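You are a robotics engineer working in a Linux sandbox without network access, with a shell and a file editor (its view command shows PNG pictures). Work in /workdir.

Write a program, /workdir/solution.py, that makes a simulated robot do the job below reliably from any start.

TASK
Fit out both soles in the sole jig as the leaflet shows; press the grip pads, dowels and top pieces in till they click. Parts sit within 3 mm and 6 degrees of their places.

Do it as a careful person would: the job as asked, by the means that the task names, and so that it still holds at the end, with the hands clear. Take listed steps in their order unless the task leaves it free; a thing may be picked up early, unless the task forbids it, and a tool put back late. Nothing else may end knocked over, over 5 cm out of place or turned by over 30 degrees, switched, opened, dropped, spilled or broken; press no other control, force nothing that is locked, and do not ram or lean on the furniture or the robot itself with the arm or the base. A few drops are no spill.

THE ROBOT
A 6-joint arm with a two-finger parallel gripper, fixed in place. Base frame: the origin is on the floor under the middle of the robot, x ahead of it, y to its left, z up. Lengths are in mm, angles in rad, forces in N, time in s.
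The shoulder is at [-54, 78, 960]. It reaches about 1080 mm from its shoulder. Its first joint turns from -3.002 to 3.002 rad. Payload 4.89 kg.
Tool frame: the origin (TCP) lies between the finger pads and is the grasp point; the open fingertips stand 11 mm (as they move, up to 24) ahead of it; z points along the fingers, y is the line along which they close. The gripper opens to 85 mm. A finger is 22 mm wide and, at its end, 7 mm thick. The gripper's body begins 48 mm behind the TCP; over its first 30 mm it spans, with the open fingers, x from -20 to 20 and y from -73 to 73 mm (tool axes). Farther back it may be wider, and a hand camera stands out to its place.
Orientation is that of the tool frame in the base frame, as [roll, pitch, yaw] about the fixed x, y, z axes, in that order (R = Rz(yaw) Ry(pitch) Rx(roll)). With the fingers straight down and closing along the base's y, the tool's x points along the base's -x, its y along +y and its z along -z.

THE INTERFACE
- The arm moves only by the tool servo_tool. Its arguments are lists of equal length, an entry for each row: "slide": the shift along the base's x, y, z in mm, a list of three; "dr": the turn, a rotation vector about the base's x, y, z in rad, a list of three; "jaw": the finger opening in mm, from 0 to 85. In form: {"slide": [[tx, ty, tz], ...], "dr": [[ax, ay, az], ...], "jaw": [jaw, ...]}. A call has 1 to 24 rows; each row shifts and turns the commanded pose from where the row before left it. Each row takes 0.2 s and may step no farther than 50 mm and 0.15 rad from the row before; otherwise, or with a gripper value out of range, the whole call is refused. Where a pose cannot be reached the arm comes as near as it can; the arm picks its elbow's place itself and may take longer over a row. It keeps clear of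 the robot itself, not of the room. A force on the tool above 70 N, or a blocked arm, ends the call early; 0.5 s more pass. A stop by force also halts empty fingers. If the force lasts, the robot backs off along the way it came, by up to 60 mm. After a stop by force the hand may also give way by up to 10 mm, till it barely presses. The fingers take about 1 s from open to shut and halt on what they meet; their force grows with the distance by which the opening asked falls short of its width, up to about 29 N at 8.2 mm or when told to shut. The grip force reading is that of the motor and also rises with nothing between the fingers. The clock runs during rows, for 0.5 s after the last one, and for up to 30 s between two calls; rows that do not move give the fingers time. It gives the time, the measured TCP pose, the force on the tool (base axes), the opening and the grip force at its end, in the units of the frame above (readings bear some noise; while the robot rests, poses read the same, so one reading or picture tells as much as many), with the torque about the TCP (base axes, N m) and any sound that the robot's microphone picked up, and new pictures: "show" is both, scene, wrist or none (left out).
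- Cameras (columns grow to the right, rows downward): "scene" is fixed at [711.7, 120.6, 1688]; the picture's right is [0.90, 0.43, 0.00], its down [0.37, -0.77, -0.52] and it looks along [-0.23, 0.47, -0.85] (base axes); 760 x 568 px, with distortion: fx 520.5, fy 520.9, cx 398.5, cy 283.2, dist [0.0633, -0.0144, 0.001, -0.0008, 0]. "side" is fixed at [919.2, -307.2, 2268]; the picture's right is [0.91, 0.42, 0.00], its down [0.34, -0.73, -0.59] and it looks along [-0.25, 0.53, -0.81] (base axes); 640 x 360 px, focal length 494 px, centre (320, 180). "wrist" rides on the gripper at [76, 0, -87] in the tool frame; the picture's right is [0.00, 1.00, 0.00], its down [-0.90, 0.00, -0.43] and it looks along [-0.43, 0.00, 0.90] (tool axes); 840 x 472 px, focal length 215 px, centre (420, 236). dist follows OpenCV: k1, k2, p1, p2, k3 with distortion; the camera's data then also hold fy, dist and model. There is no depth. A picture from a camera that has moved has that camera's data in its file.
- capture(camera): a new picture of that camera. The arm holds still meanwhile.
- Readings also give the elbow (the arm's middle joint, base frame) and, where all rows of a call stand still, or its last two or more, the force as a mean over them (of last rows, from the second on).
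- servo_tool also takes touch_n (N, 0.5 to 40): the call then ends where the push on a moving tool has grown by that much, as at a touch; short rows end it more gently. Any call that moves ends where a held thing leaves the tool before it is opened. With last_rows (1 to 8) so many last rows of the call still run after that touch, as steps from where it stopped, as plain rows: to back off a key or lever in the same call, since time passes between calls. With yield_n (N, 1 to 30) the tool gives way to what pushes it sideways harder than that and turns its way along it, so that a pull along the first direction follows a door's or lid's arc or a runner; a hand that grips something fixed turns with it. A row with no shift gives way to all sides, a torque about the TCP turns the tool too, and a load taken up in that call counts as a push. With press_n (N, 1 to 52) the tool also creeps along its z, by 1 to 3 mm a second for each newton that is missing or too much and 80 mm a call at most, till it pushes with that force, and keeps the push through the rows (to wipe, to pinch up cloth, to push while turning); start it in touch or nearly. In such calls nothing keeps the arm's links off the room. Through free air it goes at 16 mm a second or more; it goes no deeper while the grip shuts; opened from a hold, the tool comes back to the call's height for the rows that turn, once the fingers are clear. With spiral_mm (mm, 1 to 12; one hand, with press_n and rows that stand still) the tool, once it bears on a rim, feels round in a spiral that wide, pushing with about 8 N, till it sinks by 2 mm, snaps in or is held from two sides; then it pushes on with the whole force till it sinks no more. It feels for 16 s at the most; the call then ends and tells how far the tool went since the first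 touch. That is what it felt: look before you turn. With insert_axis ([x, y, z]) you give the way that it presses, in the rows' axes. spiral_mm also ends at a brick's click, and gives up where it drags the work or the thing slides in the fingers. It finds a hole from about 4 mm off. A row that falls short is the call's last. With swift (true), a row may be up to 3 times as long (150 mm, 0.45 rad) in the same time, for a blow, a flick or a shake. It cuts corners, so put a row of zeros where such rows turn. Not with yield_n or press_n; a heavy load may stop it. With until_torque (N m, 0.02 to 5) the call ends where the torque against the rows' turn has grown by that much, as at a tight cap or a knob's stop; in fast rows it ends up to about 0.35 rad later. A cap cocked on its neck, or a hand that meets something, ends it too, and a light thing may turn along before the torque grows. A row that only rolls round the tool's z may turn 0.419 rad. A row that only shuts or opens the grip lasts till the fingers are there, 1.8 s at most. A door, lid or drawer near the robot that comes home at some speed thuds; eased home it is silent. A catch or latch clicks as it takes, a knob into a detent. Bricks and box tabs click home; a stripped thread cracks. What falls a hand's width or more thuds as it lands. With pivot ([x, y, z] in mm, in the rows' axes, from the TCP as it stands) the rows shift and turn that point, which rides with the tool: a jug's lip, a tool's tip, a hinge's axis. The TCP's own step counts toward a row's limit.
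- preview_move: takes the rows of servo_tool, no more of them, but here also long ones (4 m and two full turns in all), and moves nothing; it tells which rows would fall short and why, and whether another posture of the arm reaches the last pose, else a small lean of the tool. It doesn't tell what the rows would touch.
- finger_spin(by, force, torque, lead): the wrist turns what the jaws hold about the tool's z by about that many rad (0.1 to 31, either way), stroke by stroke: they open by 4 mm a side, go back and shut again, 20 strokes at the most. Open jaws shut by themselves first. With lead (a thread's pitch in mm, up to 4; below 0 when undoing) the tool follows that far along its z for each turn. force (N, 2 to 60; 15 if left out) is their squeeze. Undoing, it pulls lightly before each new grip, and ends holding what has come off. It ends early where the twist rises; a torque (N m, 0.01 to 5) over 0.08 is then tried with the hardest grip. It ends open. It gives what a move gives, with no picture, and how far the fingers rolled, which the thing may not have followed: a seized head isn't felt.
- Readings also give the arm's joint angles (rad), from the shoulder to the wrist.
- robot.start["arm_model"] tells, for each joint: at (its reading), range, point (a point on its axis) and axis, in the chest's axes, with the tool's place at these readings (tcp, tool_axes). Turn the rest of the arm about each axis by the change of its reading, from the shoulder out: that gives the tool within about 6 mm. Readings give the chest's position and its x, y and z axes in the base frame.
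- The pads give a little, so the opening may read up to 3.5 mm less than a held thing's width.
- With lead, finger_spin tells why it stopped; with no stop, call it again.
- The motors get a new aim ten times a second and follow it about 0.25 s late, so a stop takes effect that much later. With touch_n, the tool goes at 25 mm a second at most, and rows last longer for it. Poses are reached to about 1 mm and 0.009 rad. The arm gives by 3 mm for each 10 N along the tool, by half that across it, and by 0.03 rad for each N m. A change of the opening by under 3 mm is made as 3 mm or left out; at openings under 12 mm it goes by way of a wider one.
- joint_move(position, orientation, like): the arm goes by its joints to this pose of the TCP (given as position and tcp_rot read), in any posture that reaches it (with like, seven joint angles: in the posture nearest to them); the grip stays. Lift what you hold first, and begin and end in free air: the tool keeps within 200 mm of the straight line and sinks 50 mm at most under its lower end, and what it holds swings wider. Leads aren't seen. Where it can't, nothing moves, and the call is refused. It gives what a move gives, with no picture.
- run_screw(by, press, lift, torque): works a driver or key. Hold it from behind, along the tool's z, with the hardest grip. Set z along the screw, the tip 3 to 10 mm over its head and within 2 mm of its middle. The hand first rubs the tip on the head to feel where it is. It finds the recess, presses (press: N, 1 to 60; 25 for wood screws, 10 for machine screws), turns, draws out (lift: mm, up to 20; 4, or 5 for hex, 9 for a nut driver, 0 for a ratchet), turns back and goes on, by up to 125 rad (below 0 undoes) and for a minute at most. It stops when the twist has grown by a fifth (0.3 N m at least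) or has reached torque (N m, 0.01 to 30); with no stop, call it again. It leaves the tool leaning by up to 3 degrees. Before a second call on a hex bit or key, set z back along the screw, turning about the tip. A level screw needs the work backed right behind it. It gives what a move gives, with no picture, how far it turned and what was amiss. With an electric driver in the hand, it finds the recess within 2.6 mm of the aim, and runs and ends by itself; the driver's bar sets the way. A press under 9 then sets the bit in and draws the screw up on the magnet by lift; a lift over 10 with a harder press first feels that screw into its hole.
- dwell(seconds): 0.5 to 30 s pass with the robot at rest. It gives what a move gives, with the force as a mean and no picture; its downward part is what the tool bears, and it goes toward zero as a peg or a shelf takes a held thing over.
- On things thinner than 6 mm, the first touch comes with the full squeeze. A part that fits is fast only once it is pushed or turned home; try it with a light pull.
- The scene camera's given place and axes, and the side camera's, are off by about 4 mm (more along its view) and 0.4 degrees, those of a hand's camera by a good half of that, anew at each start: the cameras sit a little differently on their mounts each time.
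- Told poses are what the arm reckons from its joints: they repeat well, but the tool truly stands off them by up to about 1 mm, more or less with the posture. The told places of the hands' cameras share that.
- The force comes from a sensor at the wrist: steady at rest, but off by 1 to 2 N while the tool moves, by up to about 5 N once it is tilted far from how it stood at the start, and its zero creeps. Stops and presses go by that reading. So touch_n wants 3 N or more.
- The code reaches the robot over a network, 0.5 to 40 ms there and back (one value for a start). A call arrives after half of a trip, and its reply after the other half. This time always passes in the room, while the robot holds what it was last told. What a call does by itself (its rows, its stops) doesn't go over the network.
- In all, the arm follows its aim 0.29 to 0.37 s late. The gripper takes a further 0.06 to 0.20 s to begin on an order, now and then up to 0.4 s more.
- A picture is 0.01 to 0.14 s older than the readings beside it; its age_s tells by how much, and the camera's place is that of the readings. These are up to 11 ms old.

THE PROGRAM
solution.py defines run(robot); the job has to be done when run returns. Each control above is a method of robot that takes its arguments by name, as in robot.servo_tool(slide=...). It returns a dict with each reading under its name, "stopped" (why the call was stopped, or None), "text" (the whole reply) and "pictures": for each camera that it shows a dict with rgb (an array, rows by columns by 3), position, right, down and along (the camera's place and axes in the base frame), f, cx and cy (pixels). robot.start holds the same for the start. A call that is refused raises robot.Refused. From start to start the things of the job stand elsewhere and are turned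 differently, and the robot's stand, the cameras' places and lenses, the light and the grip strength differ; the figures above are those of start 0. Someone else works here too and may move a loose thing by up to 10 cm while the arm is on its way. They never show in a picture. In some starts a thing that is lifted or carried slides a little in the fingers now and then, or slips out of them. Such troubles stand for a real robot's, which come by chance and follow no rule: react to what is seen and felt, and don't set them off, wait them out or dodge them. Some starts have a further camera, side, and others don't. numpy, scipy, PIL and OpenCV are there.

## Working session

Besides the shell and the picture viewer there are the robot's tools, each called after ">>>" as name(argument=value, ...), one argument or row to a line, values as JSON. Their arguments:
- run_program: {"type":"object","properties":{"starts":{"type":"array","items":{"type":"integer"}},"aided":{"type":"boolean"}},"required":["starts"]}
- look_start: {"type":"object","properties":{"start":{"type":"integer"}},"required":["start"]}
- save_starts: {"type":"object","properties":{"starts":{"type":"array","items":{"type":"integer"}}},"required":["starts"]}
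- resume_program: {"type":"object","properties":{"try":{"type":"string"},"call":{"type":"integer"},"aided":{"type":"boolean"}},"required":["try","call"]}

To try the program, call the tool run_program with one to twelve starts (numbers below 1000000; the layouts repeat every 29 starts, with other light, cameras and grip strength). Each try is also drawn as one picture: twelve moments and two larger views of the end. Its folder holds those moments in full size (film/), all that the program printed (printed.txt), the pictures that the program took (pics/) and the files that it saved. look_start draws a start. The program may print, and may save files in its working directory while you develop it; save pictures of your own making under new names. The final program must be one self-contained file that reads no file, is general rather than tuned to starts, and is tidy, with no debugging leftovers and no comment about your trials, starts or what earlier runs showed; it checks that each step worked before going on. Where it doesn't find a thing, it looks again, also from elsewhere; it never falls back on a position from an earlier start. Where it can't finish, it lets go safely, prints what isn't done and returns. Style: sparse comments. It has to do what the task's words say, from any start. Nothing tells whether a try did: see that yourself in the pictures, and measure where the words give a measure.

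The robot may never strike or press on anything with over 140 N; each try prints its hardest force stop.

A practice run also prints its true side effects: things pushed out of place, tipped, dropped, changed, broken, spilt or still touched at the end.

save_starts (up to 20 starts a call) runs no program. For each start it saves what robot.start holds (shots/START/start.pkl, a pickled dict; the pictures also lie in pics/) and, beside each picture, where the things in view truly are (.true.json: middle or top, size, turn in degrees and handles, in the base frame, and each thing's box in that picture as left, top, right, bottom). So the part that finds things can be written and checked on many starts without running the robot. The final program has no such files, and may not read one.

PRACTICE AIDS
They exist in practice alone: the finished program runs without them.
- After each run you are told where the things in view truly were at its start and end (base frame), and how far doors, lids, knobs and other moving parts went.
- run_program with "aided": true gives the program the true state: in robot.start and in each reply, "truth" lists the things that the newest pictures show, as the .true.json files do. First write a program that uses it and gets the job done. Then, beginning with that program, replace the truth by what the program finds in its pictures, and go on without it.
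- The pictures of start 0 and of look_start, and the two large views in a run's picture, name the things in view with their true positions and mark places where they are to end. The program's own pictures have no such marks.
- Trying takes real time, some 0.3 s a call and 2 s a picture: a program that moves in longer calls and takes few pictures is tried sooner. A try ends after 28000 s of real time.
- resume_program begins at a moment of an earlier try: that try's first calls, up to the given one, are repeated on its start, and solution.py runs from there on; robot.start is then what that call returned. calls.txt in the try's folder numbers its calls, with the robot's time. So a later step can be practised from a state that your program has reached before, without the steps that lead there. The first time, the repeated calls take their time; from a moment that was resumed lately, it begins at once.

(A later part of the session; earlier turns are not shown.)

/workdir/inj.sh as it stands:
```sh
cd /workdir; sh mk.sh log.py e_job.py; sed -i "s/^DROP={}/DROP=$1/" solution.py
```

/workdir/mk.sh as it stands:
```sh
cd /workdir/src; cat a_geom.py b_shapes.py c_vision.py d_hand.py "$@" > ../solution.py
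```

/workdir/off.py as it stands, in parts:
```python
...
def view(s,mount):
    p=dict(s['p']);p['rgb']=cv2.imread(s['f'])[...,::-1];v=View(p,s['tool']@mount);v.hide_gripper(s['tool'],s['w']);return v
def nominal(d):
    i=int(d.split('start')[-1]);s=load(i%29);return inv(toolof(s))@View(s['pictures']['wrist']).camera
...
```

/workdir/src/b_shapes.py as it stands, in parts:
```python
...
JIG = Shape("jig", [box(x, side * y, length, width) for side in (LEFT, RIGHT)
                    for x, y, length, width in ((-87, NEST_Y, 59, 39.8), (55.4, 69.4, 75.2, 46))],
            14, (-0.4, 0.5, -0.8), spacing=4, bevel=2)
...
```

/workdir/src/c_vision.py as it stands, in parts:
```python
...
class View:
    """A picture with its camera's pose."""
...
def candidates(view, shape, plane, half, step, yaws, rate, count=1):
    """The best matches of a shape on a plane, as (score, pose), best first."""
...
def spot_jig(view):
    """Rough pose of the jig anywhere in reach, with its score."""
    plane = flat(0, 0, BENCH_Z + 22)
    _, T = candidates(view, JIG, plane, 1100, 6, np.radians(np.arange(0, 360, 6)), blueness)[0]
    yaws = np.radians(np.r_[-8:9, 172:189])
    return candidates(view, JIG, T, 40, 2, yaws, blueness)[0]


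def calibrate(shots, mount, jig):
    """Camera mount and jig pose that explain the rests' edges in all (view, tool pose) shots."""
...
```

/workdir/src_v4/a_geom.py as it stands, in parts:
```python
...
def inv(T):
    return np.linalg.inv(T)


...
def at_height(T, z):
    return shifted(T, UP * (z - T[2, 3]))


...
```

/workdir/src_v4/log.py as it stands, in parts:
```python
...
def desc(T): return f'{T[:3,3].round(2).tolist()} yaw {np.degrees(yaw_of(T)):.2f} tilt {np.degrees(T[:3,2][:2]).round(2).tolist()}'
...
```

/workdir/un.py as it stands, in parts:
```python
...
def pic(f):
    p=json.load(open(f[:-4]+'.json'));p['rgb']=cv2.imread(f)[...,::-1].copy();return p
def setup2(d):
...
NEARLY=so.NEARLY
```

>>> run_program(
  starts=[66,67,68,69,70,71,72,73,74,75,76,77],
  aided=false,
)

```text
start 66: the program ran to its end; ended at 452 s after 324 calls; force stops 0; side effects: none; picture: runs/046_start66/film.png
truly, at the start (base frame, mm): left sole middle [291.0, 784.0, 767.0], turned 61.0 degrees; dark heel lift middle [680.0, 359.0, 763.0], turned 50.0 degrees; pale heel lift middle [557.0, 355.0, 763.0], turned 50.0 degrees; tan heel lift middle [733.0, 422.0, 763.0], turned 50.0 degrees; right sole middle [188.0, 841.0, 767.0], turned 61.0 degrees; dark heel lift middle [662.0, 481.0, 763.0], turned 50.0 degrees; pale heel lift middle [751.0, 301.0, 763.0], turned 50.0 degrees; tan heel lift middle [628.0, 296.0, 763.0], turned 50.0 degrees; heel dowel middle [776.0, 361.0, 763.0], turned -40.0 degrees; heel dowel middle [801.0, 390.0, 763.0], turned -40.0 degrees; rubber top piece middle [699.0, 237.0, 764.0], turned 50.0 degrees; grip pad middle [740.0, 525.0, 760.0], turned -40.0 degrees; heel dowel middle [806.0, 337.0, 763.0],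 turned -40.0 degrees; heel dowel middle [830.0, 366.0, 763.0], turned -40.0 degrees; rubber top piece middle [609.0, 418.0, 764.0], turned 50.0 degrees; grip pad middle [832.0, 449.0, 760.0], turned -40.0 degrees
truly, at the end (base frame, mm): left sole middle [432.0, 674.0, 767.0], turned 45.0 degrees; dark heel lift middle [461.0, 516.0, 775.0], turned 45.0 degrees; pale heel lift middle [461.0, 516.0, 781.0], turned 45.0 degrees; tan heel lift middle [461.0, 516.0, 787.0], turned 45.0 degrees; right sole middle [525.0, 580.0, 767.0], turned 45.0 degrees; dark heel lift middle [369.0, 608.0, 775.0], turned 45.0 degrees; pale heel lift middle [370.0, 608.0, 781.0], turned 45.0 degrees; tan heel lift middle [369.0, 608.0, 787.0], turned 45.0 degrees; rubber top piece middle [461.0, 516.0, 795.0], turned 46.0 degrees; grip pad middle [470.0, 714.0, 772.0], turned 45.0 degrees; rubber top piece middle [369.0, 608.0, 795.0], turned 46.0 degrees; grip pad middle [564.0, 619.0, 772.0], turned 45.0 degrees; leaflet middle [600.0, 899.0, 873.0], turned -46.0 degrees; heel parts board middle [707.0, 392.0, 750.0], turned -40.0 degrees; sole rest middle [238.0, 810.0, 751.0], turned -29.0 degrees

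start 67: the program ran to its end; ended at 471 s after 356 calls; force stops 0; side effects: none; picture: runs/046_start67/film.png
truly, at the start (base frame, mm): left sole middle [232.0, 845.0, 767.0], turned 63.0 degrees; dark heel lift middle [585.0, 366.0, 763.0], turned 51.0 degrees; pale heel lift middle [462.0, 360.0, 763.0], turned 51.0 degrees; tan heel lift middle [637.0, 430.0, 763.0], turned 51.0 degrees; right sole middle [127.0, 898.0, 767.0], turned 63.0 degrees; dark heel lift middle [565.0, 488.0, 763.0], turned 51.0 degrees; pale heel lift middle [657.0, 308.0, 763.0], turned 51.0 degrees; tan heel lift middle [534.0, 302.0, 763.0], turned 51.0 degrees; heel dowel middle [682.0, 369.0, 763.0], turned -39.0 degrees; heel dowel middle [706.0, 399.0, 763.0], turned -39.0 degrees; rubber top piece middle [605.0, 244.0, 764.0], turned 51.0 degrees; grip pad middle [643.0, 533.0, 760.0], turned -39.0 degrees; heel dowel middle [711.0, 345.0, 763.0], turned -39.0 degrees; heel dowel middle [735.0, 375.0, 763.0], turned -39.0 degrees; rubber top piece middle [514.0, 424.0, 764.0], turned 51.0 degrees; grip pad middle [736.0, 457.0, 760.0], turned -39.0 degrees
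truly, at the end (base frame, mm): left sole middle [361.0, 673.0, 767.0], turned 45.0 degrees; dark heel lift middle [389.0, 518.0, 775.0], turned 45.0 degrees; pale heel lift middle [389.0, 518.0, 781.0], turned 45.0 degrees; tan heel lift middle [390.0, 518.0, 787.0], turned 45.0 degrees; right sole middle [454.0, 580.0, 767.0], turned 45.0 degrees; dark heel lift middle [297.0, 609.0, 775.0], turned 44.0 degrees; pale heel lift middle [297.0, 609.0, 781.0], turned 45.0 degrees; tan heel lift middle [296.0, 609.0, 787.0], turned 45.0 degrees; rubber top piece middle [297.0, 609.0, 795.0], turned 44.0 degrees; grip pad middle [494.0, 619.0, 772.0], turned 45.0 degrees; rubber top piece middle [389.0, 517.0, 795.0], turned 45.0 degrees; grip pad middle [400.0, 713.0, 772.0], turned 45.0 degrees; leaflet middle [673.0, 818.0, 873.0], turned -46.0 degrees; heel parts board middle [612.0, 399.0, 750.0], turned -39.0 degrees
tan lift on the right sole: stopped in row 5: the held thing left the tool; trying again

start 68: the program ran to its end; ended at 474 s after 376 calls; force stops 0; side effects: none; picture: runs/046_start68/film.png
truly, at the start (base frame, mm): left sole middle [252.0, 817.0, 767.0], turned 49.0 degrees; dark heel lift middle [587.0, 359.0, 763.0], turned 49.0 degrees; pale heel lift middle [464.0, 356.0, 763.0], turned 49.0 degrees; tan heel lift middle [641.0, 421.0, 763.0], turned 49.0 degrees; right sole middle [163.0, 894.0, 767.0], turned 49.0 degrees; dark heel lift middle [571.0, 481.0, 763.0], turned 49.0 degrees; pale heel lift middle [657.0, 298.0, 763.0], turned 49.0 degrees; tan heel lift middle [534.0, 296.0, 763.0], turned 49.0 degrees; heel dowel middle [683.0, 359.0, 763.0], turned -41.0 degrees; heel dowel middle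 [708.0, 387.0, 763.0], turned -41.0 degrees; rubber top piece middle [603.0, 236.0, 764.0], turned 49.0 degrees; grip pad middle [650.0, 523.0, 760.0], turned -41.0 degrees; heel dowel middle [712.0, 334.0, 763.0], turned -41.0 degrees; heel dowel middle [737.0, 363.0, 763.0], turned -41.0 degrees; rubber top piece middle [517.0, 419.0, 764.0], turned 49.0 degrees; grip pad middle [741.0, 445.0, 760.0], turned -41.0 degrees
truly, at the end (base frame, mm): left sole middle [360.0, 674.0, 767.0], turned 45.0 degrees; dark heel lift middle [390.0, 516.0, 775.0], turned 45.0 degrees; pale heel lift middle [390.0, 516.0, 781.0], turned 45.0 degrees; tan heel lift middle [389.0, 516.0, 787.0], turned 45.0 degrees; right sole middle [454.0, 580.0, 767.0], turned 45.0 degrees; dark heel lift middle [297.0, 609.0, 775.0], turned 45.0 degrees; pale heel lift middle [297.0, 609.0, 781.0], turned 45.0 degrees; tan heel lift middle [297.0, 609.0, 787.0], turned 45.0 degrees; rubber top piece middle [297.0, 609.0, 795.0], turned 45.0 degrees; grip pad middle [494.0, 619.0, 772.0], turned 45.0 degrees; rubber top piece middle [390.0, 516.0, 795.0], turned 45.0 degrees; grip pad middle [399.0, 713.0, 772.0], turned 45.0 degrees; leaflet middle [685.0, 811.0, 873.0], turned -51.0 degrees; heel parts board middle [615.0, 391.0, 750.0], turned -41.0 degrees; sole rest middle [206.0, 854.0, 751.0], turned -41.0 degrees
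grip pad on the left sole: stopped in row 8: the held thing left the tool; trying again

start 69: the program ran to its end; ended at 468 s after 362 calls; force stops 0; side effects: none; picture: runs/046_start69/film.png
truly, at the start (base frame, mm): left sole middle [89.0, 785.0, 767.0], turned 55.0 degrees; dark heel lift middle [457.0, 404.0, 763.0], turned 43.0 degrees; pale heel lift middle [334.0, 416.0, 763.0], turned 43.0 degrees; tan heel lift middle [517.0, 460.0, 763.0], turned 43.0 degrees; right sole middle [-8.0, 852.0, 767.0], turned 55.0 degrees; dark heel lift middle [455.0, 527.0, 763.0], turned 43.0 degrees; pale heel lift middle [519.0, 336.0, 763.0], turned 43.0 degrees; tan heel lift middle [396.0, 349.0, 763.0], turned 43.0 degrees; heel dowel middle [553.0, 393.0, 763.0], turned -47.0 degrees; heel dowel middle [581.0, 419.0, 763.0], turned -47.0 degrees; rubber top piece middle [459.0, 281.0, 764.0], turned 43.0 degrees; grip pad middle [538.0, 561.0, 760.0], turned -47.0 degrees; heel dowel middle [578.0, 365.0, 763.0], turned -47.0 degrees; heel dowel middle [606.0, 391.0, 763.0], turned -47.0 degrees; rubber top piece middle [395.0, 472.0, 764.0], turned 43.0 degrees; grip pad middle [620.0, 472.0, 760.0], turned -47.0 degrees
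truly, at the end (base frame, mm): left sole middle [255.0, 710.0, 767.0], turned 45.0 degrees; dark heel lift middle [192.0, 646.0, 775.0], turned 45.0 degrees; pale heel lift middle [192.0, 645.0, 781.0], turned 45.0 degrees; tan heel lift middle [283.0, 553.0, 787.0], turned 45.0 degrees; right sole middle [348.0, 615.0, 767.0], turned 45.0 degrees; dark heel lift middle [283.0, 552.0, 775.0], turned 45.0 degrees; pale heel lift middle [283.0, 553.0, 781.0], turned 45.0 degrees; tan heel lift middle [192.0, 646.0, 787.0], turned 45.0 degrees; rubber top piece middle [192.0, 646.0, 795.0], turned 45.0 degrees; grip pad middle [294.0, 750.0, 772.0], turned 44.0 degrees; rubber top piece middle [283.0, 553.0, 795.0], turned 45.0 degrees; grip pad middle [388.0, 654.0, 772.0], turned 45.0 degrees; leaflet middle [488.0, 899.0, 873.0], turned -33.0 degrees; heel parts board middle [488.0, 433.0, 750.0], turned -47.0 degrees; sole rest middle [39.0, 816.0, 751.0], turned -35.0 degrees
grip pad on the right sole: stopped in row 5: the held thing left the tool; trying again

start 70: the program ran to its end; ended at 456 s after 322 calls; force stops 0; side effects: none; picture: runs/046_start70/film.png
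truly, at the start (base frame, mm): left sole middle [208.0, 883.0, 767.0], turned 49.0 degrees; dark heel lift middle [540.0, 392.0, 763.0], turned 48.0 degrees; pale heel lift middle [417.0, 392.0, 763.0], turned 48.0 degrees; tan heel lift middle [594.0, 453.0, 763.0], turned 48.0 degrees; right sole middle [119.0, 960.0, 767.0], turned 49.0 degrees; dark heel lift middle [526.0, 515.0, 763.0], turned 48.0 degrees; pale heel lift middle [609.0, 331.0, 763.0], turned 48.0 degrees; tan heel lift middle [486.0, 331.0, 763.0], turned 48.0 degrees; heel dowel middle [636.0, 391.0, 763.0], turned -42.0 degrees; heel dowel middle [662.0, 419.0, 763.0], turned -42.0 degrees; rubber top piece middle [555.0, 270.0, 764.0], turned 48.0 degrees; grip pad middle [605.0, 556.0, 760.0], turned -42.0 degrees; heel dowel middle [665.0, 366.0, 763.0], turned -42.0 degrees; heel dowel middle [690.0, 394.0, 763.0], turned -42.0 degrees; rubber top piece middle [471.0, 453.0, 764.0], turned 48.0 degrees; grip pad middle [695.0, 477.0, 760.0], turned -42.0 degrees
truly, at the end (base frame, mm): left sole middle [325.0, 709.0, 767.0], turned 45.0 degrees; dark heel lift middle [353.0, 553.0, 775.0], turned 45.0 degrees; pale heel lift middle [262.0, 644.0, 781.0], turned 45.0 degrees; tan heel lift middle [354.0, 553.0, 787.0], turned 44.0 degrees; right sole middle [419.0, 615.0, 767.0], turned 45.0 degrees; dark heel lift middle [262.0, 644.0, 775.0], turned 45.0 degrees; pale heel lift middle [354.0, 553.0, 781.0], turned 45.0 degrees; tan heel lift middle [263.0, 644.0, 787.0], turned 45.0 degrees; rubber top piece middle [263.0, 644.0, 795.0], turned 45.0 degrees; grip pad middle [364.0, 749.0, 772.0], turned 46.0 degrees; rubber top piece middle [353.0, 553.0, 795.0], turned 45.0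 degrees; grip pad middle [459.0, 654.0, 772.0], turned 46.0 degrees; leaflet middle [587.0, 886.0, 873.0], turned -41.0 degrees; heel parts board middle [568.0, 424.0, 750.0], turned -42.0 degrees

start 71: the program ran to its end; ended at 866 s after 621 calls; force stops 0; side effects: none; picture: runs/046_start71/film.png
truly, at the start (base frame, mm): left sole middle [225.0, 901.0, 767.0], turned 47.0 degrees; dark heel lift middle [588.0, 411.0, 763.0], turned 45.0 degrees; pale heel lift middle [465.0, 419.0, 763.0], turned 45.0 degrees; tan heel lift middle [647.0, 469.0, 763.0], turned 45.0 degrees; right sole middle [139.0, 982.0, 767.0], turned 47.0 degrees; dark heel lift middle [582.0, 534.0, 763.0], turned 45.0 degrees; pale heel lift middle [653.0, 346.0, 763.0], turned 45.0 degrees; tan heel lift middle [530.0, 353.0, 763.0], turned 45.0 degrees; heel dowel middle [685.0, 404.0, 763.0], turned -45.0 degrees; heel dowel middle [712.0, 430.0, 763.0], turned -45.0 degrees; rubber top piece middle [595.0, 288.0, 764.0], turned 45.0 degrees; grip pad middle [664.0, 571.0, 760.0], turned -45.0 degrees; heel dowel middle [711.0, 376.0, 763.0], turned -45.0 degrees; heel dowel middle [738.0, 403.0, 763.0], turned -45.0 degrees; rubber top piece middle [524.0, 477.0, 764.0], turned 45.0 degrees; grip pad middle [749.0, 485.0, 760.0], turned -45.0 degrees
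truly, at the end (base frame, mm): left sole middle [361.0, 745.0, 767.0], turned 45.0 degrees; dark heel lift middle [588.0, 411.0, 763.0], turned 45.0 degrees; pale heel lift middle [465.0, 419.0, 763.0], turned 45.0 degrees; tan heel lift middle [647.0, 469.0, 763.0], turned 45.0 degrees; right sole middle [452.0, 646.0, 773.0], turned 45.0 degrees; dark heel lift middle [582.0, 534.0, 763.0], turned 45.0 degrees; pale heel lift middle [653.0, 346.0, 763.0], turned 45.0 degrees; tan heel lift middle [530.0, 353.0, 763.0], turned 45.0 degrees; heel dowel middle [685.0, 404.0, 763.0], turned -45.0 degrees; heel dowel middle [712.0, 430.0, 763.0], turned -45.0 degrees; rubber top piece middle [595.0, 288.0, 764.0], turned 45.0 degrees; grip pad middle [396.0, 779.0, 778.0], turned 46.0 degrees; heel dowel middle [711.0, 376.0, 763.0], turned -45.0 degrees; heel dowel middle [738.0, 403.0, 763.0], turned -45.0 degrees; rubber top piece middle [524.0, 477.0, 764.0], turned 45.0 degrees; grip pad middle [749.0, 485.0, 760.0], turned -45.0 degrees
left sole: it is not on its seat; trying again
grip pad on the left sole: it is not on its seat; trying again
grip pad on the left sole: it did not click; trying again
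grip pad on the left sole: it did not click; trying again
grip pad on the left sole: it did not click; trying again
grip pad on the left sole: it did not click; trying again
grip pad on the left sole: it did not click; trying again
grip pad on the left sole: it did not click; trying again
grip pad on the left sole: it did not click; trying again
grip pad on the left sole: it did not click; trying again
grip pad on the left sole: it did not click; trying again
grip pad on the left sole: it did not click; trying again
grip pad on the left sole: it is not on its seat; trying again
grip pad on the left sole: it did not click; trying again
grip pad on the left sole: it did not click; trying again
Stopped: the grip pad would not go in. Not done: grip pad on the left sole; grip pad on the right sole; dowel on the left sole; dowel on the left sole; dowel on the right sole; dowel on the right sole; dark lift on the left sole; dark lift on the right sole; pale lift on the left sole; pale lift on the right sole; tan lift on the left sole; tan lift on the right sole; top piece on the left sole; top piece on the right sole

start 72: the program ran to its end; ended at 537 s after 405 calls; force stops 0; side effects: none; picture: runs/046_start72/film.png
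truly, at the start (base frame, mm): left sole middle [234.0, 850.0, 767.0], turned 60.0 degrees; dark heel lift middle [623.0, 418.0, 763.0], turned 46.0 degrees; pale heel lift middle [500.0, 422.0, 763.0], turned 46.0 degrees; tan heel lift middle [680.0, 477.0, 763.0], turned 46.0 degrees; right sole middle [132.0, 910.0, 767.0], turned 60.0 degrees; dark heel lift middle [613.0, 541.0, 763.0], turned 46.0 degrees; pale heel lift middle [690.0, 354.0, 763.0], turned 46.0 degrees; tan heel lift middle [567.0, 358.0, 763.0], turned 46.0 degrees; heel dowel middle [720.0, 413.0, 763.0], turned -44.0 degrees; heel dowel middle [746.0, 441.0, 763.0], turned -44.0 degrees; rubber top piece middle [634.0, 295.0, 764.0], turned 46.0 degrees; grip pad middle [694.0, 579.0, 760.0], turned -44.0 degrees; heel dowel middle [747.0, 387.0, 763.0], turned -44.0 degrees; heel dowel middle [773.0, 414.0, 763.0], turned -44.0 degrees; rubber top piece middle [557.0, 481.0, 764.0], turned 46.0 degrees; grip pad middle [781.0, 497.0, 760.0], turned -44.0 degrees
truly, at the end (base frame, mm): left sole middle [397.0, 710.0, 767.0], turned 45.0 degrees; dark heel lift middle [334.0, 645.0, 775.0], turned 44.0 degrees; pale heel lift middle [425.0, 552.0, 781.0], turned 46.0 degrees; tan heel lift middle [425.0, 551.0, 787.0], turned 46.0 degrees; right sole middle [490.0, 616.0, 767.0], turned 45.0 degrees; dark heel lift middle [426.0, 552.0, 775.0], turned 45.0 degrees; pale heel lift middle [334.0, 645.0, 781.0], turned 45.0 degrees; tan heel lift middle [334.0, 645.0, 787.0], turned 45.0 degrees; rubber top piece middle [335.0, 645.0, 795.0], turned 47.0 degrees; grip pad middle [529.0, 654.0, 772.0], turned 46.0 degrees; rubber top piece middle [425.0, 552.0, 795.0], turned 45.0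 degrees; grip pad middle [436.0, 750.0, 772.0], turned 45.0 degrees; leaflet middle [645.0, 879.0, 873.0], turned -42.0 degrees; heel parts board middle [653.0, 449.0, 750.0], turned -44.0 degrees
right sole: stopped in row 14: the held thing left the tool; trying again
dark lift on the right sole: stopped in row 5: the held thing left the tool; trying again

start 73: the program ran to its end; ended at 474 s after 336 calls; force stops 0; side effects: none; picture: runs/046_start73/film.png
truly, at the start (base frame, mm): left sole middle [193.0, 753.0, 767.0], turned 34.0 degrees; dark heel lift middle [590.0, 345.0, 763.0], turned 53.0 degrees; pale heel lift middle [467.0, 335.0, 763.0], turned 53.0 degrees; tan heel lift middle [640.0, 410.0, 763.0], turned 53.0 degrees; right sole middle [127.0, 850.0, 767.0], turned 34.0 degrees; dark heel lift middle [566.0, 466.0, 763.0], turned 53.0 degrees; pale heel lift middle [663.0, 289.0, 763.0], turned 53.0 degrees; tan heel lift middle [540.0, 280.0, 763.0], turned 53.0 degrees; heel dowel middle [686.0, 351.0, 763.0], turned -37.0 degrees; heel dowel middle [709.0, 381.0, 763.0], turned -37.0 degrees; rubber top piece middle [613.0, 224.0, 764.0], turned 53.0 degrees; grip pad middle [643.0, 513.0, 760.0], turned -37.0 degrees; heel dowel middle [716.0, 328.0, 763.0], turned -37.0 degrees; heel dowel middle [739.0, 358.0, 763.0], turned -37.0 degrees; rubber top piece middle [517.0, 401.0, 764.0], turned 53.0 degrees; grip pad middle [738.0, 441.0, 760.0], turned -37.0 degrees
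truly, at the end (base frame, mm): left sole middle [361.0, 673.0, 767.0], turned 46.0 degrees; dark heel lift middle [389.0, 517.0, 775.0], turned 45.0 degrees; pale heel lift middle [389.0, 516.0, 781.0], turned 45.0 degrees; tan heel lift middle [389.0, 517.0, 787.0], turned 44.0 degrees; right sole middle [454.0, 580.0, 767.0], turned 45.0 degrees; dark heel lift middle [299.0, 608.0, 775.0], turned 46.0 degrees; pale heel lift middle [298.0, 608.0, 781.0], turned 45.0 degrees; tan heel lift middle [299.0, 608.0, 787.0], turned 45.0 degrees; rubber top piece middle [298.0, 608.0, 795.0], turned 45.0 degrees; grip pad middle [399.0, 713.0, 772.0], turned 47.0 degrees; rubber top piece middle [389.0, 517.0, 795.0], turned 45.0 degrees; grip pad middle [494.0, 618.0, 772.0], turned 45.0 degrees; leaflet middle [683.0, 787.0, 873.0], turned -34.0 degrees; heel parts board middle [616.0, 379.0, 750.0], turned -37.0 degrees; sole rest middle [158.0, 800.0, 751.0], turned -56.0 degrees

start 74: the program ran to its end; ended at 453 s after 319 calls; force stops 0; side effects: none; picture: runs/046_start74/film.png
truly, at the start (base frame, mm): left sole middle [194.0, 781.0, 767.0], turned 64.0 degrees; dark heel lift middle [573.0, 341.0, 763.0], turned 50.0 degrees; pale heel lift middle [450.0, 337.0, 763.0], turned 50.0 degrees; tan heel lift middle [625.0, 404.0, 763.0], turned 50.0 degrees; right sole middle [89.0, 833.0, 767.0], turned 64.0 degrees; dark heel lift middle [554.0, 463.0, 763.0], turned 50.0 degrees; pale heel lift middle [644.0, 283.0, 763.0], turned 50.0 degrees; tan heel lift middle [521.0, 278.0, 763.0], turned 50.0 degrees; heel dowel middle [669.0, 343.0, 763.0], turned -40.0 degrees; heel dowel middle [693.0, 373.0, 763.0], turned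 -40.0 degrees; rubber top piece middle [592.0, 219.0, 764.0], turned 50.0 degrees; grip pad middle [632.0, 507.0, 760.0], turned -40.0 degrees; heel dowel middle [699.0, 319.0, 763.0], turned -40.0 degrees; heel dowel middle [723.0, 348.0, 763.0], turned -40.0 degrees; rubber top piece middle [502.0, 400.0, 764.0], turned 50.0 degrees; grip pad middle [725.0, 431.0, 760.0], turned -40.0 degrees
truly, at the end (base frame, mm): left sole middle [361.0, 673.0, 767.0], turned 44.0 degrees; dark heel lift middle [389.0, 517.0, 775.0], turned 44.0 degrees; pale heel lift middle [389.0, 516.0, 781.0], turned 45.0 degrees; tan heel lift middle [389.0, 517.0, 787.0], turned 45.0 degrees; right sole middle [454.0, 580.0, 767.0], turned 45.0 degrees; dark heel lift middle [297.0, 609.0, 775.0], turned 44.0 degrees; pale heel lift middle [297.0, 609.0, 781.0], turned 44.0 degrees; tan heel lift middle [297.0, 609.0, 787.0], turned 44.0 degrees; heel dowel middle [379.0, 508.0, 779.0], turned -39.0 degrees; heel dowel middle [398.0, 526.0, 779.0], turned -39.0 degrees; rubber top piece middle [297.0, 609.0, 795.0], turned 45.0 degrees; grip pad middle [494.0, 618.0, 772.0], turned 45.0 degrees; heel dowel middle [306.0, 618.0, 779.0], turned -39.0 degrees; heel dowel middle [287.0, 600.0, 779.0], turned -39.0 degrees; rubber top piece middle [389.0, 517.0, 795.0], turned 44.0 degrees; grip pad middle [400.0, 713.0, 772.0], turned 45.0 degrees

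start 75: the program ran to its end; ended at 466 s after 332 calls; force stops 0; side effects: none; picture: runs/046_start75/film.png
truly, at the start (base frame, mm): left sole middle [183.0, 808.0, 767.0], turned 32.0 degrees; dark heel lift middle [538.0, 369.0, 763.0], turned 49.0 degrees; pale heel lift middle [414.0, 368.0, 763.0], turned 49.0 degrees; tan heel lift middle [592.0, 431.0, 763.0], turned 49.0 degrees; right sole middle [121.0, 908.0, 767.0], turned 32.0 degrees; dark heel lift middle [523.0, 492.0, 763.0], turned 49.0 degrees; pale heel lift middle [607.0, 308.0, 763.0], turned 49.0 degrees; tan heel lift middle [484.0, 308.0, 763.0], turned 49.0 degrees; heel dowel middle [634.0, 368.0, 763.0], turned -41.0 degrees; heel dowel middle [659.0, 397.0, 763.0], turned -41.0 degrees; rubber top piece middle [553.0, 247.0, 764.0], turned 49.0 degrees; grip pad middle [602.0, 534.0, 760.0], turned -41.0 degrees; heel dowel middle [663.0, 343.0, 763.0], turned -41.0 degrees; heel dowel middle [688.0, 372.0, 763.0], turned -41.0 degrees; rubber top piece middle [469.0, 430.0, 764.0], turned 49.0 degrees; grip pad middle [692.0, 454.0, 760.0], turned -41.0 degrees
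truly, at the end (base frame, mm): left sole middle [326.0, 709.0, 767.0], turned 46.0 degrees; dark heel lift middle [353.0, 553.0, 775.0], turned 45.0 degrees; pale heel lift middle [263.0, 644.0, 781.0], turned 45.0 degrees; tan heel lift middle [354.0, 552.0, 787.0], turned 44.0 degrees; right sole middle [419.0, 615.0, 767.0], turned 45.0 degrees; dark heel lift middle [263.0, 644.0, 775.0], turned 45.0 degrees; pale heel lift middle [353.0, 552.0, 781.0], turned 44.0 degrees; tan heel lift middle [263.0, 644.0, 787.0], turned 45.0 degrees; rubber top piece middle [263.0, 643.0, 795.0], turned 46.0 degrees; grip pad middle [459.0, 654.0, 772.0], turned 45.0 degrees; rubber top piece middle [353.0, 553.0, 795.0], turned 44.0 degrees; grip pad middle [364.0, 749.0, 772.0], turned 45.0 degrees; leaflet middle [664.0, 808.0, 873.0], turned -48.0 degrees; heel parts board middle [566.0, 401.0, 750.0], turned -41.0 degrees; sole rest middle [150.0, 857.0, 751.0], turned -58.0 degrees

start 76: the program ran to its end; ended at 482 s after 351 calls; force stops 0; side effects: none; picture: runs/046_start76/film.png
truly, at the start (base frame, mm): left sole middle [214.0, 843.0, 767.0], turned 56.0 degrees; dark heel lift middle [584.0, 391.0, 763.0], turned 46.0 degrees; pale heel lift middle [461.0, 396.0, 763.0], turned 46.0 degrees; tan heel lift middle [641.0, 451.0, 763.0], turned 46.0 degrees; right sole middle [117.0, 909.0, 767.0], turned 56.0 degrees; dark heel lift middle [575.0, 514.0, 763.0], turned 46.0 degrees; pale heel lift middle [651.0, 328.0, 763.0], turned 46.0 degrees; tan heel lift middle [528.0, 332.0, 763.0], turned 46.0 degrees; heel dowel middle [681.0, 386.0, 763.0], turned -44.0 degrees; heel dowel middle [707.0, 414.0, 763.0], turned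 -44.0 degrees; rubber top piece middle [594.0, 269.0, 764.0], turned 46.0 degrees; grip pad middle [656.0, 553.0, 760.0], turned -44.0 degrees; heel dowel middle [708.0, 360.0, 763.0], turned -44.0 degrees; heel dowel middle [734.0, 388.0, 763.0], turned -44.0 degrees; rubber top piece middle [518.0, 455.0, 764.0], turned 46.0 degrees; grip pad middle [743.0, 470.0, 760.0], turned -44.0 degrees
truly, at the end (base frame, mm): left sole middle [361.0, 744.0, 767.0], turned 45.0 degrees; dark heel lift middle [390.0, 588.0, 775.0], turned 46.0 degrees; pale heel lift middle [390.0, 587.0, 781.0], turned 45.0 degrees; tan heel lift middle [389.0, 587.0, 787.0], turned 43.0 degrees; right sole middle [454.0, 651.0, 767.0], turned 45.0 degrees; dark heel lift middle [298.0, 680.0, 775.0], turned 45.0 degrees; pale heel lift middle [298.0, 679.0, 781.0], turned 46.0 degrees; tan heel lift middle [298.0, 679.0, 787.0], turned 46.0 degrees; heel dowel middle [289.0, 670.0, 779.0], turned -44.0 degrees; rubber top piece middle [390.0, 587.0, 795.0], turned 46.0 degrees; grip pad middle [400.0, 784.0, 772.0], turned 45.0 degrees; heel dowel middle [381.0, 578.0, 779.0], turned 11.0 degrees; heel dowel middle [399.0, 596.0, 779.0], turned -44.0 degrees; rubber top piece middle [298.0, 679.0, 795.0], turned 45.0 degrees; grip pad middle [494.0, 690.0, 772.0], turned 46.0 degrees; leaflet middle [694.0, 852.0, 873.0], turned -56.0 degrees
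grip pad on the right sole: stopped in row 2: the held thing left the tool; trying again
dowel on the right sole: stopped in row 6: the held thing left the tool; trying again

start 77: the program ran to its end; ended at 535 s after 411 calls; force stops 0; side effects: none; picture: runs/046_start77/film.png
truly, at the start (base frame, mm): left sole middle [186.0, 875.0, 767.0], turned 30.0 degrees; dark heel lift middle [558.0, 413.0, 763.0], turned 47.0 degrees; pale heel lift middle [435.0, 416.0, 763.0], turned 47.0 degrees; tan heel lift middle [614.0, 472.0, 763.0], turned 47.0 degrees; right sole middle [127.0, 977.0, 767.0], turned 30.0 degrees; dark heel lift middle [547.0, 535.0, 763.0], turned 47.0 degrees; pale heel lift middle [625.0, 350.0, 763.0], turned 47.0 degrees; tan heel lift middle [502.0, 353.0, 763.0], turned 47.0 degrees; heel dowel middle [654.0, 409.0, 763.0], turned -43.0 degrees; heel dowel middle [680.0, 436.0, 763.0], turned -43.0 degrees; rubber top piece middle [569.0, 290.0, 764.0], turned 47.0 degrees; grip pad middle [628.0, 575.0, 760.0], turned -43.0 degrees; heel dowel middle [682.0, 383.0, 763.0], turned -43.0 degrees; heel dowel middle [708.0, 410.0, 763.0], turned -43.0 degrees; rubber top piece middle [491.0, 476.0, 764.0], turned 47.0 degrees; grip pad middle [715.0, 493.0, 760.0], turned -43.0 degrees
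truly, at the end (base frame, mm): left sole middle [326.0, 709.0, 767.0], turned 45.0 degrees; dark heel lift middle [355.0, 552.0, 775.0], turned 45.0 degrees; pale heel lift middle [262.0, 644.0, 781.0], turned 45.0 degrees; tan heel lift middle [354.0, 552.0, 787.0], turned 45.0 degrees; right sole middle [419.0, 615.0, 767.0], turned 45.0 degrees; dark heel lift middle [262.0, 645.0, 775.0], turned 45.0 degrees; pale heel lift middle [355.0, 552.0, 781.0], turned 45.0 degrees; tan heel lift middle [262.0, 644.0, 787.0], turned 44.0 degrees; rubber top piece middle [354.0, 552.0, 795.0], turned 45.0 degrees; grip pad middle [459.0, 654.0, 772.0], turned 45.0 degrees; rubber top piece middle [262.0, 645.0, 795.0], turned 44.0 degrees; grip pad middle [365.0, 748.0, 772.0], turned 44.0 degrees; leaflet middle [640.0, 812.0, 873.0], turned -39.0 degrees; heel parts board middle [587.0, 444.0, 750.0], turned -43.0 degrees
grip pad on the left sole: stopped in row 12: the held thing left the tool; trying again
tan lift on the right sole: stopped in row 5: the held thing left the tool; trying again
```

View /workdir/runs/046_start71/film.png

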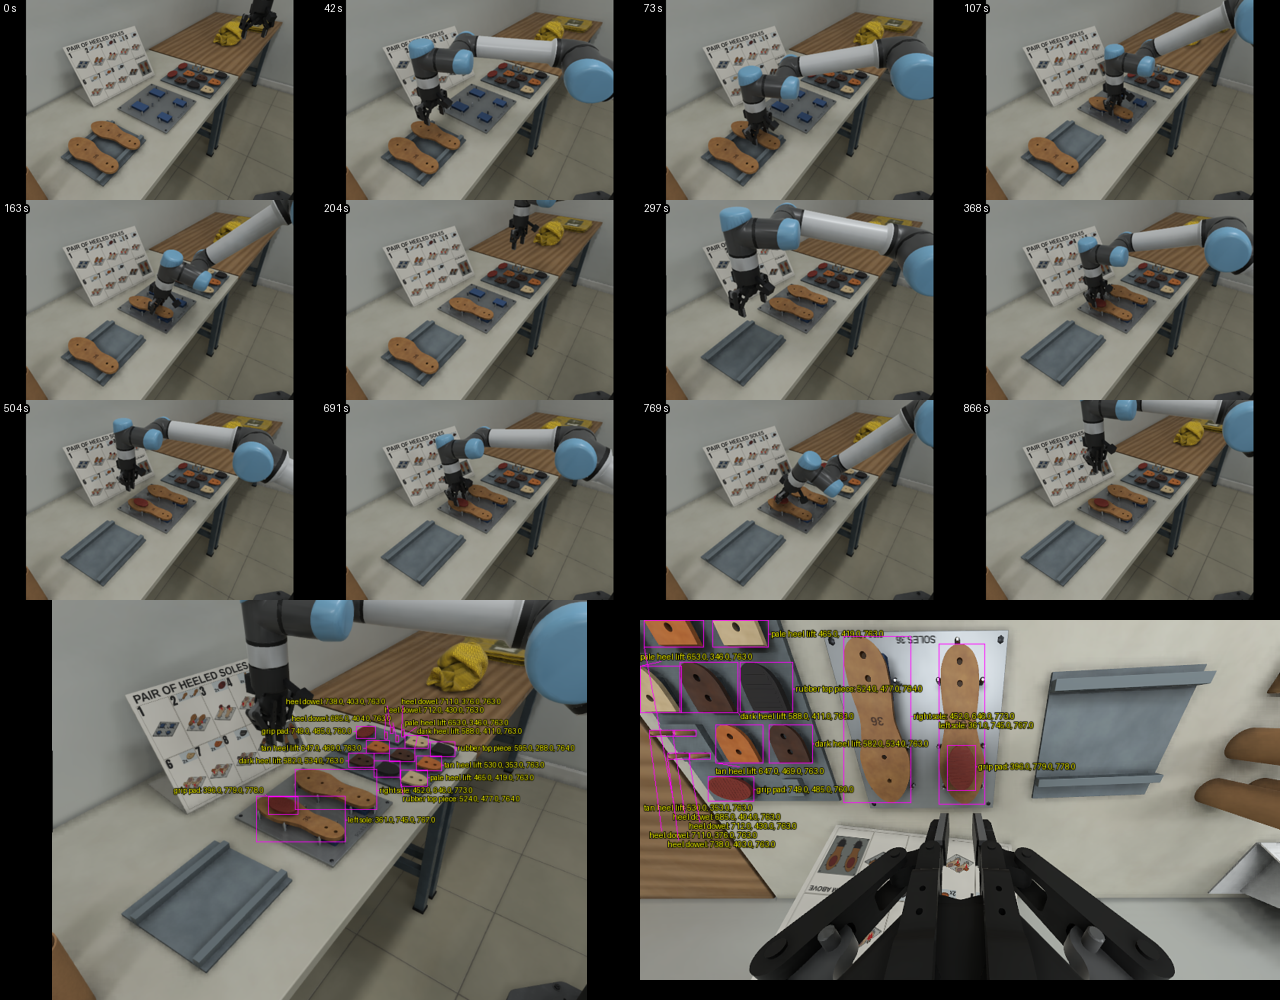

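```bash
cd /workdir; cp solution.py final_v4.py; cat un.py; ls runs/046_start71 runs/046_start71/pics | head -30; head -20 runs/046_start71/calls.txt
```

```text
import os;os.system('sh mk.sh log.py e_job.py')
from q import *
import solution as so
def pic(f):
    p=json.load(open(f[:-4]+'.json'));p['rgb']=cv2.imread(f)[...,::-1].copy();return p
def setup2(d):
    M0=nominal(d);fs=sorted(glob.glob(d+'/pics/*_wrist.png'))[1:]
    calls=[int(l.split()[0]) for l in open(d+'/calls.txt') if 'capture' in l];assert len(calls)==len(fs)
    S={n:dict(n=n,f=f,p=json.load(open(f[:-4]+'.json')),w=85) for n,f in zip(calls,fs)}
    for s in S.values(): s['tool']=View(pic(s['f'])).camera@inv(M0)
    L=list(S.values())[:5];J=spot_jig(View(pic(d+'/pics/000_scene.png')))[1];v=view(L[0],M0)
    J=candidates(v,JIG,J,120,2,np.r_[NEARLY,NEARLY+np.pi],blueness)[0][1]
    rgb,seen=v.plan(J@flat(z=-20),220,4);b=rgb[seen].sum(axis=1);w=np.median(rgb[seen][b>np.percentile(b,60)],axis=0)
    M,J,q=calibrate([(view(s,M0),s['tool']) for s in L],M0,at_height(J,762.2))
    return S,M,J,w
NEARLY=so.NEARLY
runs/046_start71:
calls.txt
film
film.png
pics
printed.txt
solution.py

runs/046_start71/pics:
000_scene.json
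000_scene.png
000_side.json
000_side.png
000_wrist.json
000_wrist.png
003_wrist.json
003_wrist.png
005_wrist.json
005_wrist.png
008_wrist.json
008_wrist.png
010_wrist.json
010_wrist.png
013_wrist.json
013_wrist.png
019_wrist.json
019_wrist.png
022_wrist.json
022_wrist.png
024_wrist.json
1 7.6 s servo_tool
2 7.6 s capture
3 11.3 s servo_tool
4 11.3 s capture
5 14.4 s servo_tool
6 14.4 s capture
7 16.7 s servo_tool
8 16.7 s capture
9 19.8 s servo_tool
10 19.8 s capture
11 23.3 s servo_tool
12 27.0 s servo_tool
13 28.1 s servo_tool
14 31.8 s servo_tool
15 31.8 s capture
16 34.6 s servo_tool
17 34.6 s capture
18 36.6 s servo_tool
19 36.6 s capture
20 39.3 s servo_tool
```

```bash
cd /workdir; cat > m5.py <<'EOF'
from un import *
import sys
for d in sys.argv[1:]:
    M0=nominal(d)
    p0=pic(d+'/pics/000_wrist.png')
    S,M,J,w=setup2(d)
    L=list(S.values())[:5]
    J0=spot_jig(View(pic(d+'/pics/000_scene.png')))
    J1=spot_jig(View(pic(d+'/pics/000_side.png'))) if os.path.exists(d+'/pics/000_side.png') else J0
    v=view(L[0],M0)
    out=[]
    for Jx in (J0,J1):
        sc,Jc=candidates(v,JIG,Jx[1],120,2,np.r_[NEARLY,NEARLY+np.pi],blueness)[0]
        M,J,q=calibrate([(view(s,M0),s['tool']) for s in L],M0,at_height(Jc,762.2))
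        dd=inv(M0)@M
        print(d,round(Jx[0],2),desc(Jx[1])[:40],'|',round(sc,2),desc(Jc)[:40],'|',desc(J)[:40],round(q,2),dd[:3,3],Rot.from_matrix(dd[:3,:3]).as_rotvec()*1e3)
EOF
python3 m5.py runs/046_start71 runs/046_start76 runs/046_start70; cat runs/046_start71/pics/000_wrist.json; cat runs/046_start71/pics/003_wrist.json
```

```text
runs/046_start71 0.52 [398.82, 695.85, 762.0] yaw 45.00 tilt [ | 0.58 [404.48, 698.68, 762.0] yaw 45.00 tilt [ | [407.59, 698.02, 762.2] yaw 45.05 tilt [ 0.98 [ 0.36  1.97 -9.97] [ 0.04 -3.94 -0.48]
runs/046_start71 0.5 [404.68, 692.97, 762.0] yaw 45.00 tilt [ | 0.58 [404.68, 698.63, 762.0] yaw 45.00 tilt [ | [407.59, 698.01, 762.2] yaw 45.05 tilt [ 0.98 [ 0.36  1.97 -9.97] [ 0.05 -3.92 -0.49]
runs/046_start76 0.59 [395.95, 696.65, 762.0] yaw 45.00 tilt [ | 0.77 [407.26, 699.48, 762.0] yaw 45.00 tilt [ | [407.53, 698.62, 762.2] yaw 45.06 tilt [ 0.98 [ 0.64  0.66 -4.03] [ 2.29 -1.91  0.15]
runs/046_start76 0.63 [412.66, 691.49, 762.0] yaw 45.00 tilt [ | 0.77 [408.42, 698.56, 762.0] yaw 45.00 tilt [ | [407.53, 698.62, 762.2] yaw 45.06 tilt [ 0.98 [ 0.64  0.66 -4.03] [ 2.27 -1.91  0.16]
runs/046_start70 0.74 [374.82, 653.85, 762.0] yaw 45.00 tilt [ | 0.86 [369.17, 662.34, 762.0] yaw 45.00 tilt [ | [372.0, 661.61, 762.2] yaw 44.89 tilt [0 0.99 [-0.48 -0.72  0.11] [-4.66 -4.7  -5.91]
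runs/046_start70 0.69 [369.32, 657.03, 762.0] yaw 45.00 tilt [ | 0.86 [370.74, 661.27, 762.0] yaw 45.00 tilt [ | [372.0, 661.61, 762.2] yaw 44.89 tilt [0 0.99 [-0.48 -0.72  0.11] [-4.66 -4.7  -5.91]
{"position": [362.6, 253.6, 1137.4], "right": [0.0004, 1.0, -0.0009], "down": [0.9023, 0.0001, 0.4311], "along": [0.4311, -0.0011, -0.9023], "f": 215.3, "cx": 420.0, "cy": 236.0, "age_s": 0.075}{"position": [387.8, 665.2, 995.6], "right": [-0.7184, 0.6956, 0.002], "down": [0.6289, 0.6483, 0.4293], "along": [0.2974, 0.3096, -0.9032], "f": 215.3, "cx": 420.0, "cy": 236.0, "age_s": 0.085}
```

```bash
cd /workdir; for s in 66 67 68 69 70 71 72 73 74 75 76 77; do python3 - <<EOF
L=[float(l.split()[1]) for l in open('runs/046_start$s/calls.txt')][9:14]
print($s,[round(b-a,1) for a,b in zip(L,L[1:])])
EOF
done; grep -h "^1[123] " runs/042_start4*/log.txt | cut -c1-330; grep -h "# jig" runs/0[34]*/log.txt | sed -e 's/.*tilt \[0.0, 0.0\]//' | cut -c1-100
```

```text
66 [3.5, 3.8, 1.0, 3.8]
67 [3.5, 3.9, 1.0, 3.7]
68 [3.5, 3.6, 1.0, 3.8]
69 [3.4, 3.7, 1.1, 3.7]
70 [3.5, 3.7, 1.1, 3.8]
71 [3.5, 3.7, 1.1, 3.7]
72 [3.5, 3.9, 1.0, 3.8]
73 [3.6, 3.8, 1.1, 3.7]
74 [3.5, 3.8, 1.2, 3.7]
75 [3.5, 3.8, 1.1, 3.7]
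76 [3.5, 3.6, 1.0, 3.7]
77 [3.5, 3.8, 1.1, 3.8]
11 t22.7 14r [-0.3, -137.6, -52.3] j20.0  -> [356.8, 551.7, 798.1] F[-0.3, 0.2, 0.6] w20.4 g0.0 mean force: [-0.26, 0.59, 0.28]
12 t26.3 24r [0.0, 0.0, -22.0] j20.0 {'touch_n': 3} -> [356.9, 551.7, 785.7] F[-0.5, 0.5, 0.8] w20.4 g0.0 stopped in row 16: the force on the tool changed by as much as was asked; the commanded pose now lies on the row's line, as far along as the tool got
13 t27.4 2r [0.0, 0.0, 0.0] j20.0  -> [357.0, 551.8, 785.7] F[-0.6, 0.7, 0.7] w20.4 g0.1 mean force: [-0.69, 0.54, 0.85]
11 t23.1 14r [-0.6, -138.9, -51.9] j20.0  -> [355.1, 554.4, 798.1] F[-0.1, 0.1, 0.5] w19.5 g0.0 mean force: [0.1, 0.29, 0.12]
12 t26.7 24r [0.0, 0.0, -22.0] j20.0 {'touch_n': 3} -> [355.3, 554.5, 785.8] F[-0.2, 0.1, 0.4] w19.5 g0.1 stopped in row 16: the force on the tool changed by as much as was asked; the commanded pose now lies on the row's line, as far along as the tool got
13 t27.7 2r [0.0, 0.0, 0.0] j20.0  -> [355.3, 554.5, 785.9] F[0.0, 0.2, 0.4] w19.5 g0.0 mean force: [0.06, 0.06, 0.31]
 0.97 level 771.39 mount [ 2.46  1.73 -1.74] [-2.71 -0.5   1.05] [156.46 168.46 165.05]
 0.99 level 773.3 mount [ 1.09  0.61 -8.45] [-0.99  1.13  0.75] [162.3  162.47 159.1 ]
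 0.99 level 772.99 mount [ 0.35 -0.39 -4.93] [-3.62 -0.02 -1.85] [204.03 204.27 200.27]
 0.99 level 772.21 mount [-1.24 -0.61  5.03] [ 0.2   4.33 -2.6 ] [187.37 187.16 180.  ]
 0.98 level 772.2 mount [ 0.84  0.95 -3.74] [-1.63  2.87 -3.98] [161.44 163.72 157.45]
 0.99 level 772.68 mount [ 0.42 -1.81 -3.38] [-1.86  2.8   1.15] [177.56 171.94 163.  ]
 0.99 level 773.61 mount [ 1.07  1.36 -3.02] [-1.18 -0.94 -4.45] [151.06 152.08 139.65]
 0.99 level 772.79 mount [-0.02  2.19 -2.31] [-3.58  3.45  1.7 ] [163.25 156.4  139.47]
 0.98 level 772.29 mount [ 0.39  1.34 -4.97] [ 2.35 -2.8   4.47] [200.19 191.1  176.63]
 0.97 level 772.17 mount [-2.48  1.32 -2.06] [-0.3   0.03  1.81] [171.45 175.36 169.71]
 0.99 level 772.61 mount [-1.07  0.67 -0.2 ] [-2.04 -0.54  2.58] [198.39 195.54 185.81]
 0.99 level 771.9 mount [ 2.14 -0.21 -0.45] [-5.01 -2.29 -2.12] [167.53 165.41 154.44]
 0.99 level 772.49 mount [-0.03 -2.46 -3.26] [ 0.73 -1.66  0.45] [182.44 174.03 158.85]
 0.96 level 772.27 mount [-3.18  1.1   4.81] [-4.52  3.45 -3.28] [168.41 172.29 163.7 ]
 0.99 level 772.38 mount [-1.2   0.44 -1.55] [-0.93  0.91 -3.14] [148.72 158.42 162.95]
 0.99 level 772.7 mount [-1.43  0.98  0.77] [0.86 2.54 0.08] [175.66 175.93 168.18]
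 0.99 level 772.27 mount [-1.92 -1.02  0.99] [-3.94  7.03  0.77] [158.03 161.5  154.81]
 0.95 level 772.09 mount [-1.21  0.79 -3.03] [0.55 3.34 2.77] [218.7  209.35 187.43]
 0.99 level 771.9 mount [ 0.59 -0.19 -2.11] [-3.26 -0.67  0.04] [186.92 188.36 182.75]
 0.97 level 772.31 mount [-0.57 -0.51  2.5 ] [-5.22  2.65 -2.12] [146.08 144.93 137.9 ]
 0.99 level 772.47 mount [ 0.16  1.13 -1.88] [-2.97 -0.48 -2.16] [143.36 148.94 146.62]
 0.99 level 772.68 mount [ 0.98 -0.31 -2.29] [0.32 1.88 4.5 ] [194.22 193.44 186.28]
 0.99 level 772.19 mount [-0.28  2.44  1.6 ] [0.85 4.3  1.58] [208.31 201.69 191.57]
 0.99 level 772.7 mount [-0.68 -0.39 -2.65] [-3.57  1.25 -5.88] [199.17 188.62 171.  ]
 0.99 level 771.79 mount [ 0.95 -0.15 -2.04] [-2.76 -1.61 -2.4 ] [186.94 188.28 182.85]
 0.96 level 772.31 mount [-0.67 -0.27  2.48] [-4.46  2.8  -0.72] [146.19 144.99 137.69]
 0.98 level 772.7 mount [-0.85 -0.8  -2.72] [-4.93  1.36 -4.89] [198.76 188.49 170.64]
 0.99 level 772.29 mount [-0.37 -1.52 -3.7 ] [-5.17  2.8   1.26] [172.87 174.84 172.94]
 0.98 level 772.6 mount [ 2.5  -0.37  2.6 ] [-3.89 -0.43 -0.99] [148.02 158.87 154.86]
 1 level 772.2 [147.91 158.75 155.  ]
 1 level 772.2 [173.04 175.3  173.06]
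 1 level 772.2 [173.04 175.3  173.06]
 1 level 772.2 [173.04 175.3  173.06]
 0.93 level 772.07 mount [-0.67  0.01  1.46] [-3.    1.14  4.47] [208.95 219.21 227.79]
 0.98 level 772.49 mount [-1.56 -3.45 -4.18] [-4.12  1.75  5.14] [162.33 167.38 157.  ]
 0.99 level 772.6 mount [ 2.7  -0.58  2.63] [-4.66 -1.02 -1.56] [139.8  149.81 146.  ]
 0.98 level 772.21 mount [ 1.49 -0.65 -4.03] [-1.06 -1.54  1.84] [174.16 166.65 149.92]
 1.0 level 772.0 mount [ 1.93 -0.23 -0.55] [-5.33 -1.68 -2.92] [168.25 166.   155.52]
 0.99 level 772.17 mount [-1.81 -1.55  0.94] [-5.39  7.3   0.4 ] [157.99 161.69 155.  ]
 0.98 level 772.09 mount [-0.23  2.61  1.61] [1.56 4.02 2.49] [208.6  201.75 191.37]
 1 level 772.09 [208.6  201.75 191.37]
 1 level 772.7 [199.17 188.62 171.  ]
 1 level 771.39 [156.46 168.46 165.05]
```

```bash
cd /workdir; sh inj.sh "{'stop':'grip'}"; grep -n "^DROP" solution.py
```

```text
673:DROP={'stop':'grip'}
```

>>> run_program(
  starts=[71],
  aided=true,
)

```text
start 71: the program ran to its end; ended at 330 s after 226 calls; force stops 0; side effects: none; picture: runs/047_start71/film.png
truly, at the start (base frame, mm): left sole middle [225.0, 901.0, 767.0], turned 47.0 degrees; dark heel lift middle [588.0, 411.0, 763.0], turned 45.0 degrees; pale heel lift middle [465.0, 419.0, 763.0], turned 45.0 degrees; tan heel lift middle [647.0, 469.0, 763.0], turned 45.0 degrees; right sole middle [139.0, 982.0, 767.0], turned 47.0 degrees; dark heel lift middle [582.0, 534.0, 763.0], turned 45.0 degrees; pale heel lift middle [653.0, 346.0, 763.0], turned 45.0 degrees; tan heel lift middle [530.0, 353.0, 763.0], turned 45.0 degrees; heel dowel middle [685.0, 404.0, 763.0], turned -45.0 degrees; heel dowel middle [712.0, 430.0, 763.0], turned -45.0 degrees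; rubber top piece middle [595.0, 288.0, 764.0], turned 45.0 degrees; grip pad middle [664.0, 571.0, 760.0], turned -45.0 degrees; heel dowel middle [711.0, 376.0, 763.0], turned -45.0 degrees; heel dowel middle [738.0, 403.0, 763.0], turned -45.0 degrees; rubber top piece middle [524.0, 477.0, 764.0], turned 45.0 degrees; grip pad middle [749.0, 485.0, 760.0], turned -45.0 degrees
truly, at the end (base frame, mm): left sole middle [359.0, 742.0, 773.0], turned 45.0 degrees; dark heel lift middle [588.0, 411.0, 763.0], turned 45.0 degrees; pale heel lift middle [465.0, 419.0, 763.0], turned 45.0 degrees; tan heel lift middle [647.0, 469.0, 763.0], turned 45.0 degrees; right sole middle [453.0, 647.0, 772.0], turned 44.0 degrees; dark heel lift middle [582.0, 534.0, 763.0], turned 45.0 degrees; pale heel lift middle [653.0, 346.0, 763.0], turned 45.0 degrees; tan heel lift middle [530.0, 353.0, 763.0], turned 45.0 degrees; heel dowel middle [685.0, 404.0, 763.0], turned -45.0 degrees; heel dowel middle [712.0, 430.0, 763.0], turned -45.0 degrees; rubber top piece middle [595.0, 288.0, 764.0], turned 45.0 degrees; grip pad middle [664.0, 571.0, 760.0], turned -45.0 degrees; heel dowel middle [711.0, 376.0, 763.0], turned -45.0 degrees; heel dowel middle [738.0, 403.0, 763.0], turned -45.0 degrees; rubber top piece middle [524.0, 477.0, 764.0], turned 45.0 degrees; grip pad middle [749.0, 485.0, 760.0], turned -45.0 degrees
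right sole: it is not where it was seen; trying again
right sole: it is not on its seat; trying again
right sole: it is not on its seat; trying again
right sole: it is not on its seat; trying again
Stopped: practice ends here. Not done: grip pad on the left sole; grip pad on the right sole; dowel on the left sole; dowel on the left sole; dowel on the right sole; dowel on the right sole; dark lift on the left sole; dark lift on the right sole; pale lift on the left sole; pale lift on the right sole; tan lift on the left sole; tan lift on the right sole; top piece on the left sole; top piece on the right sole
```

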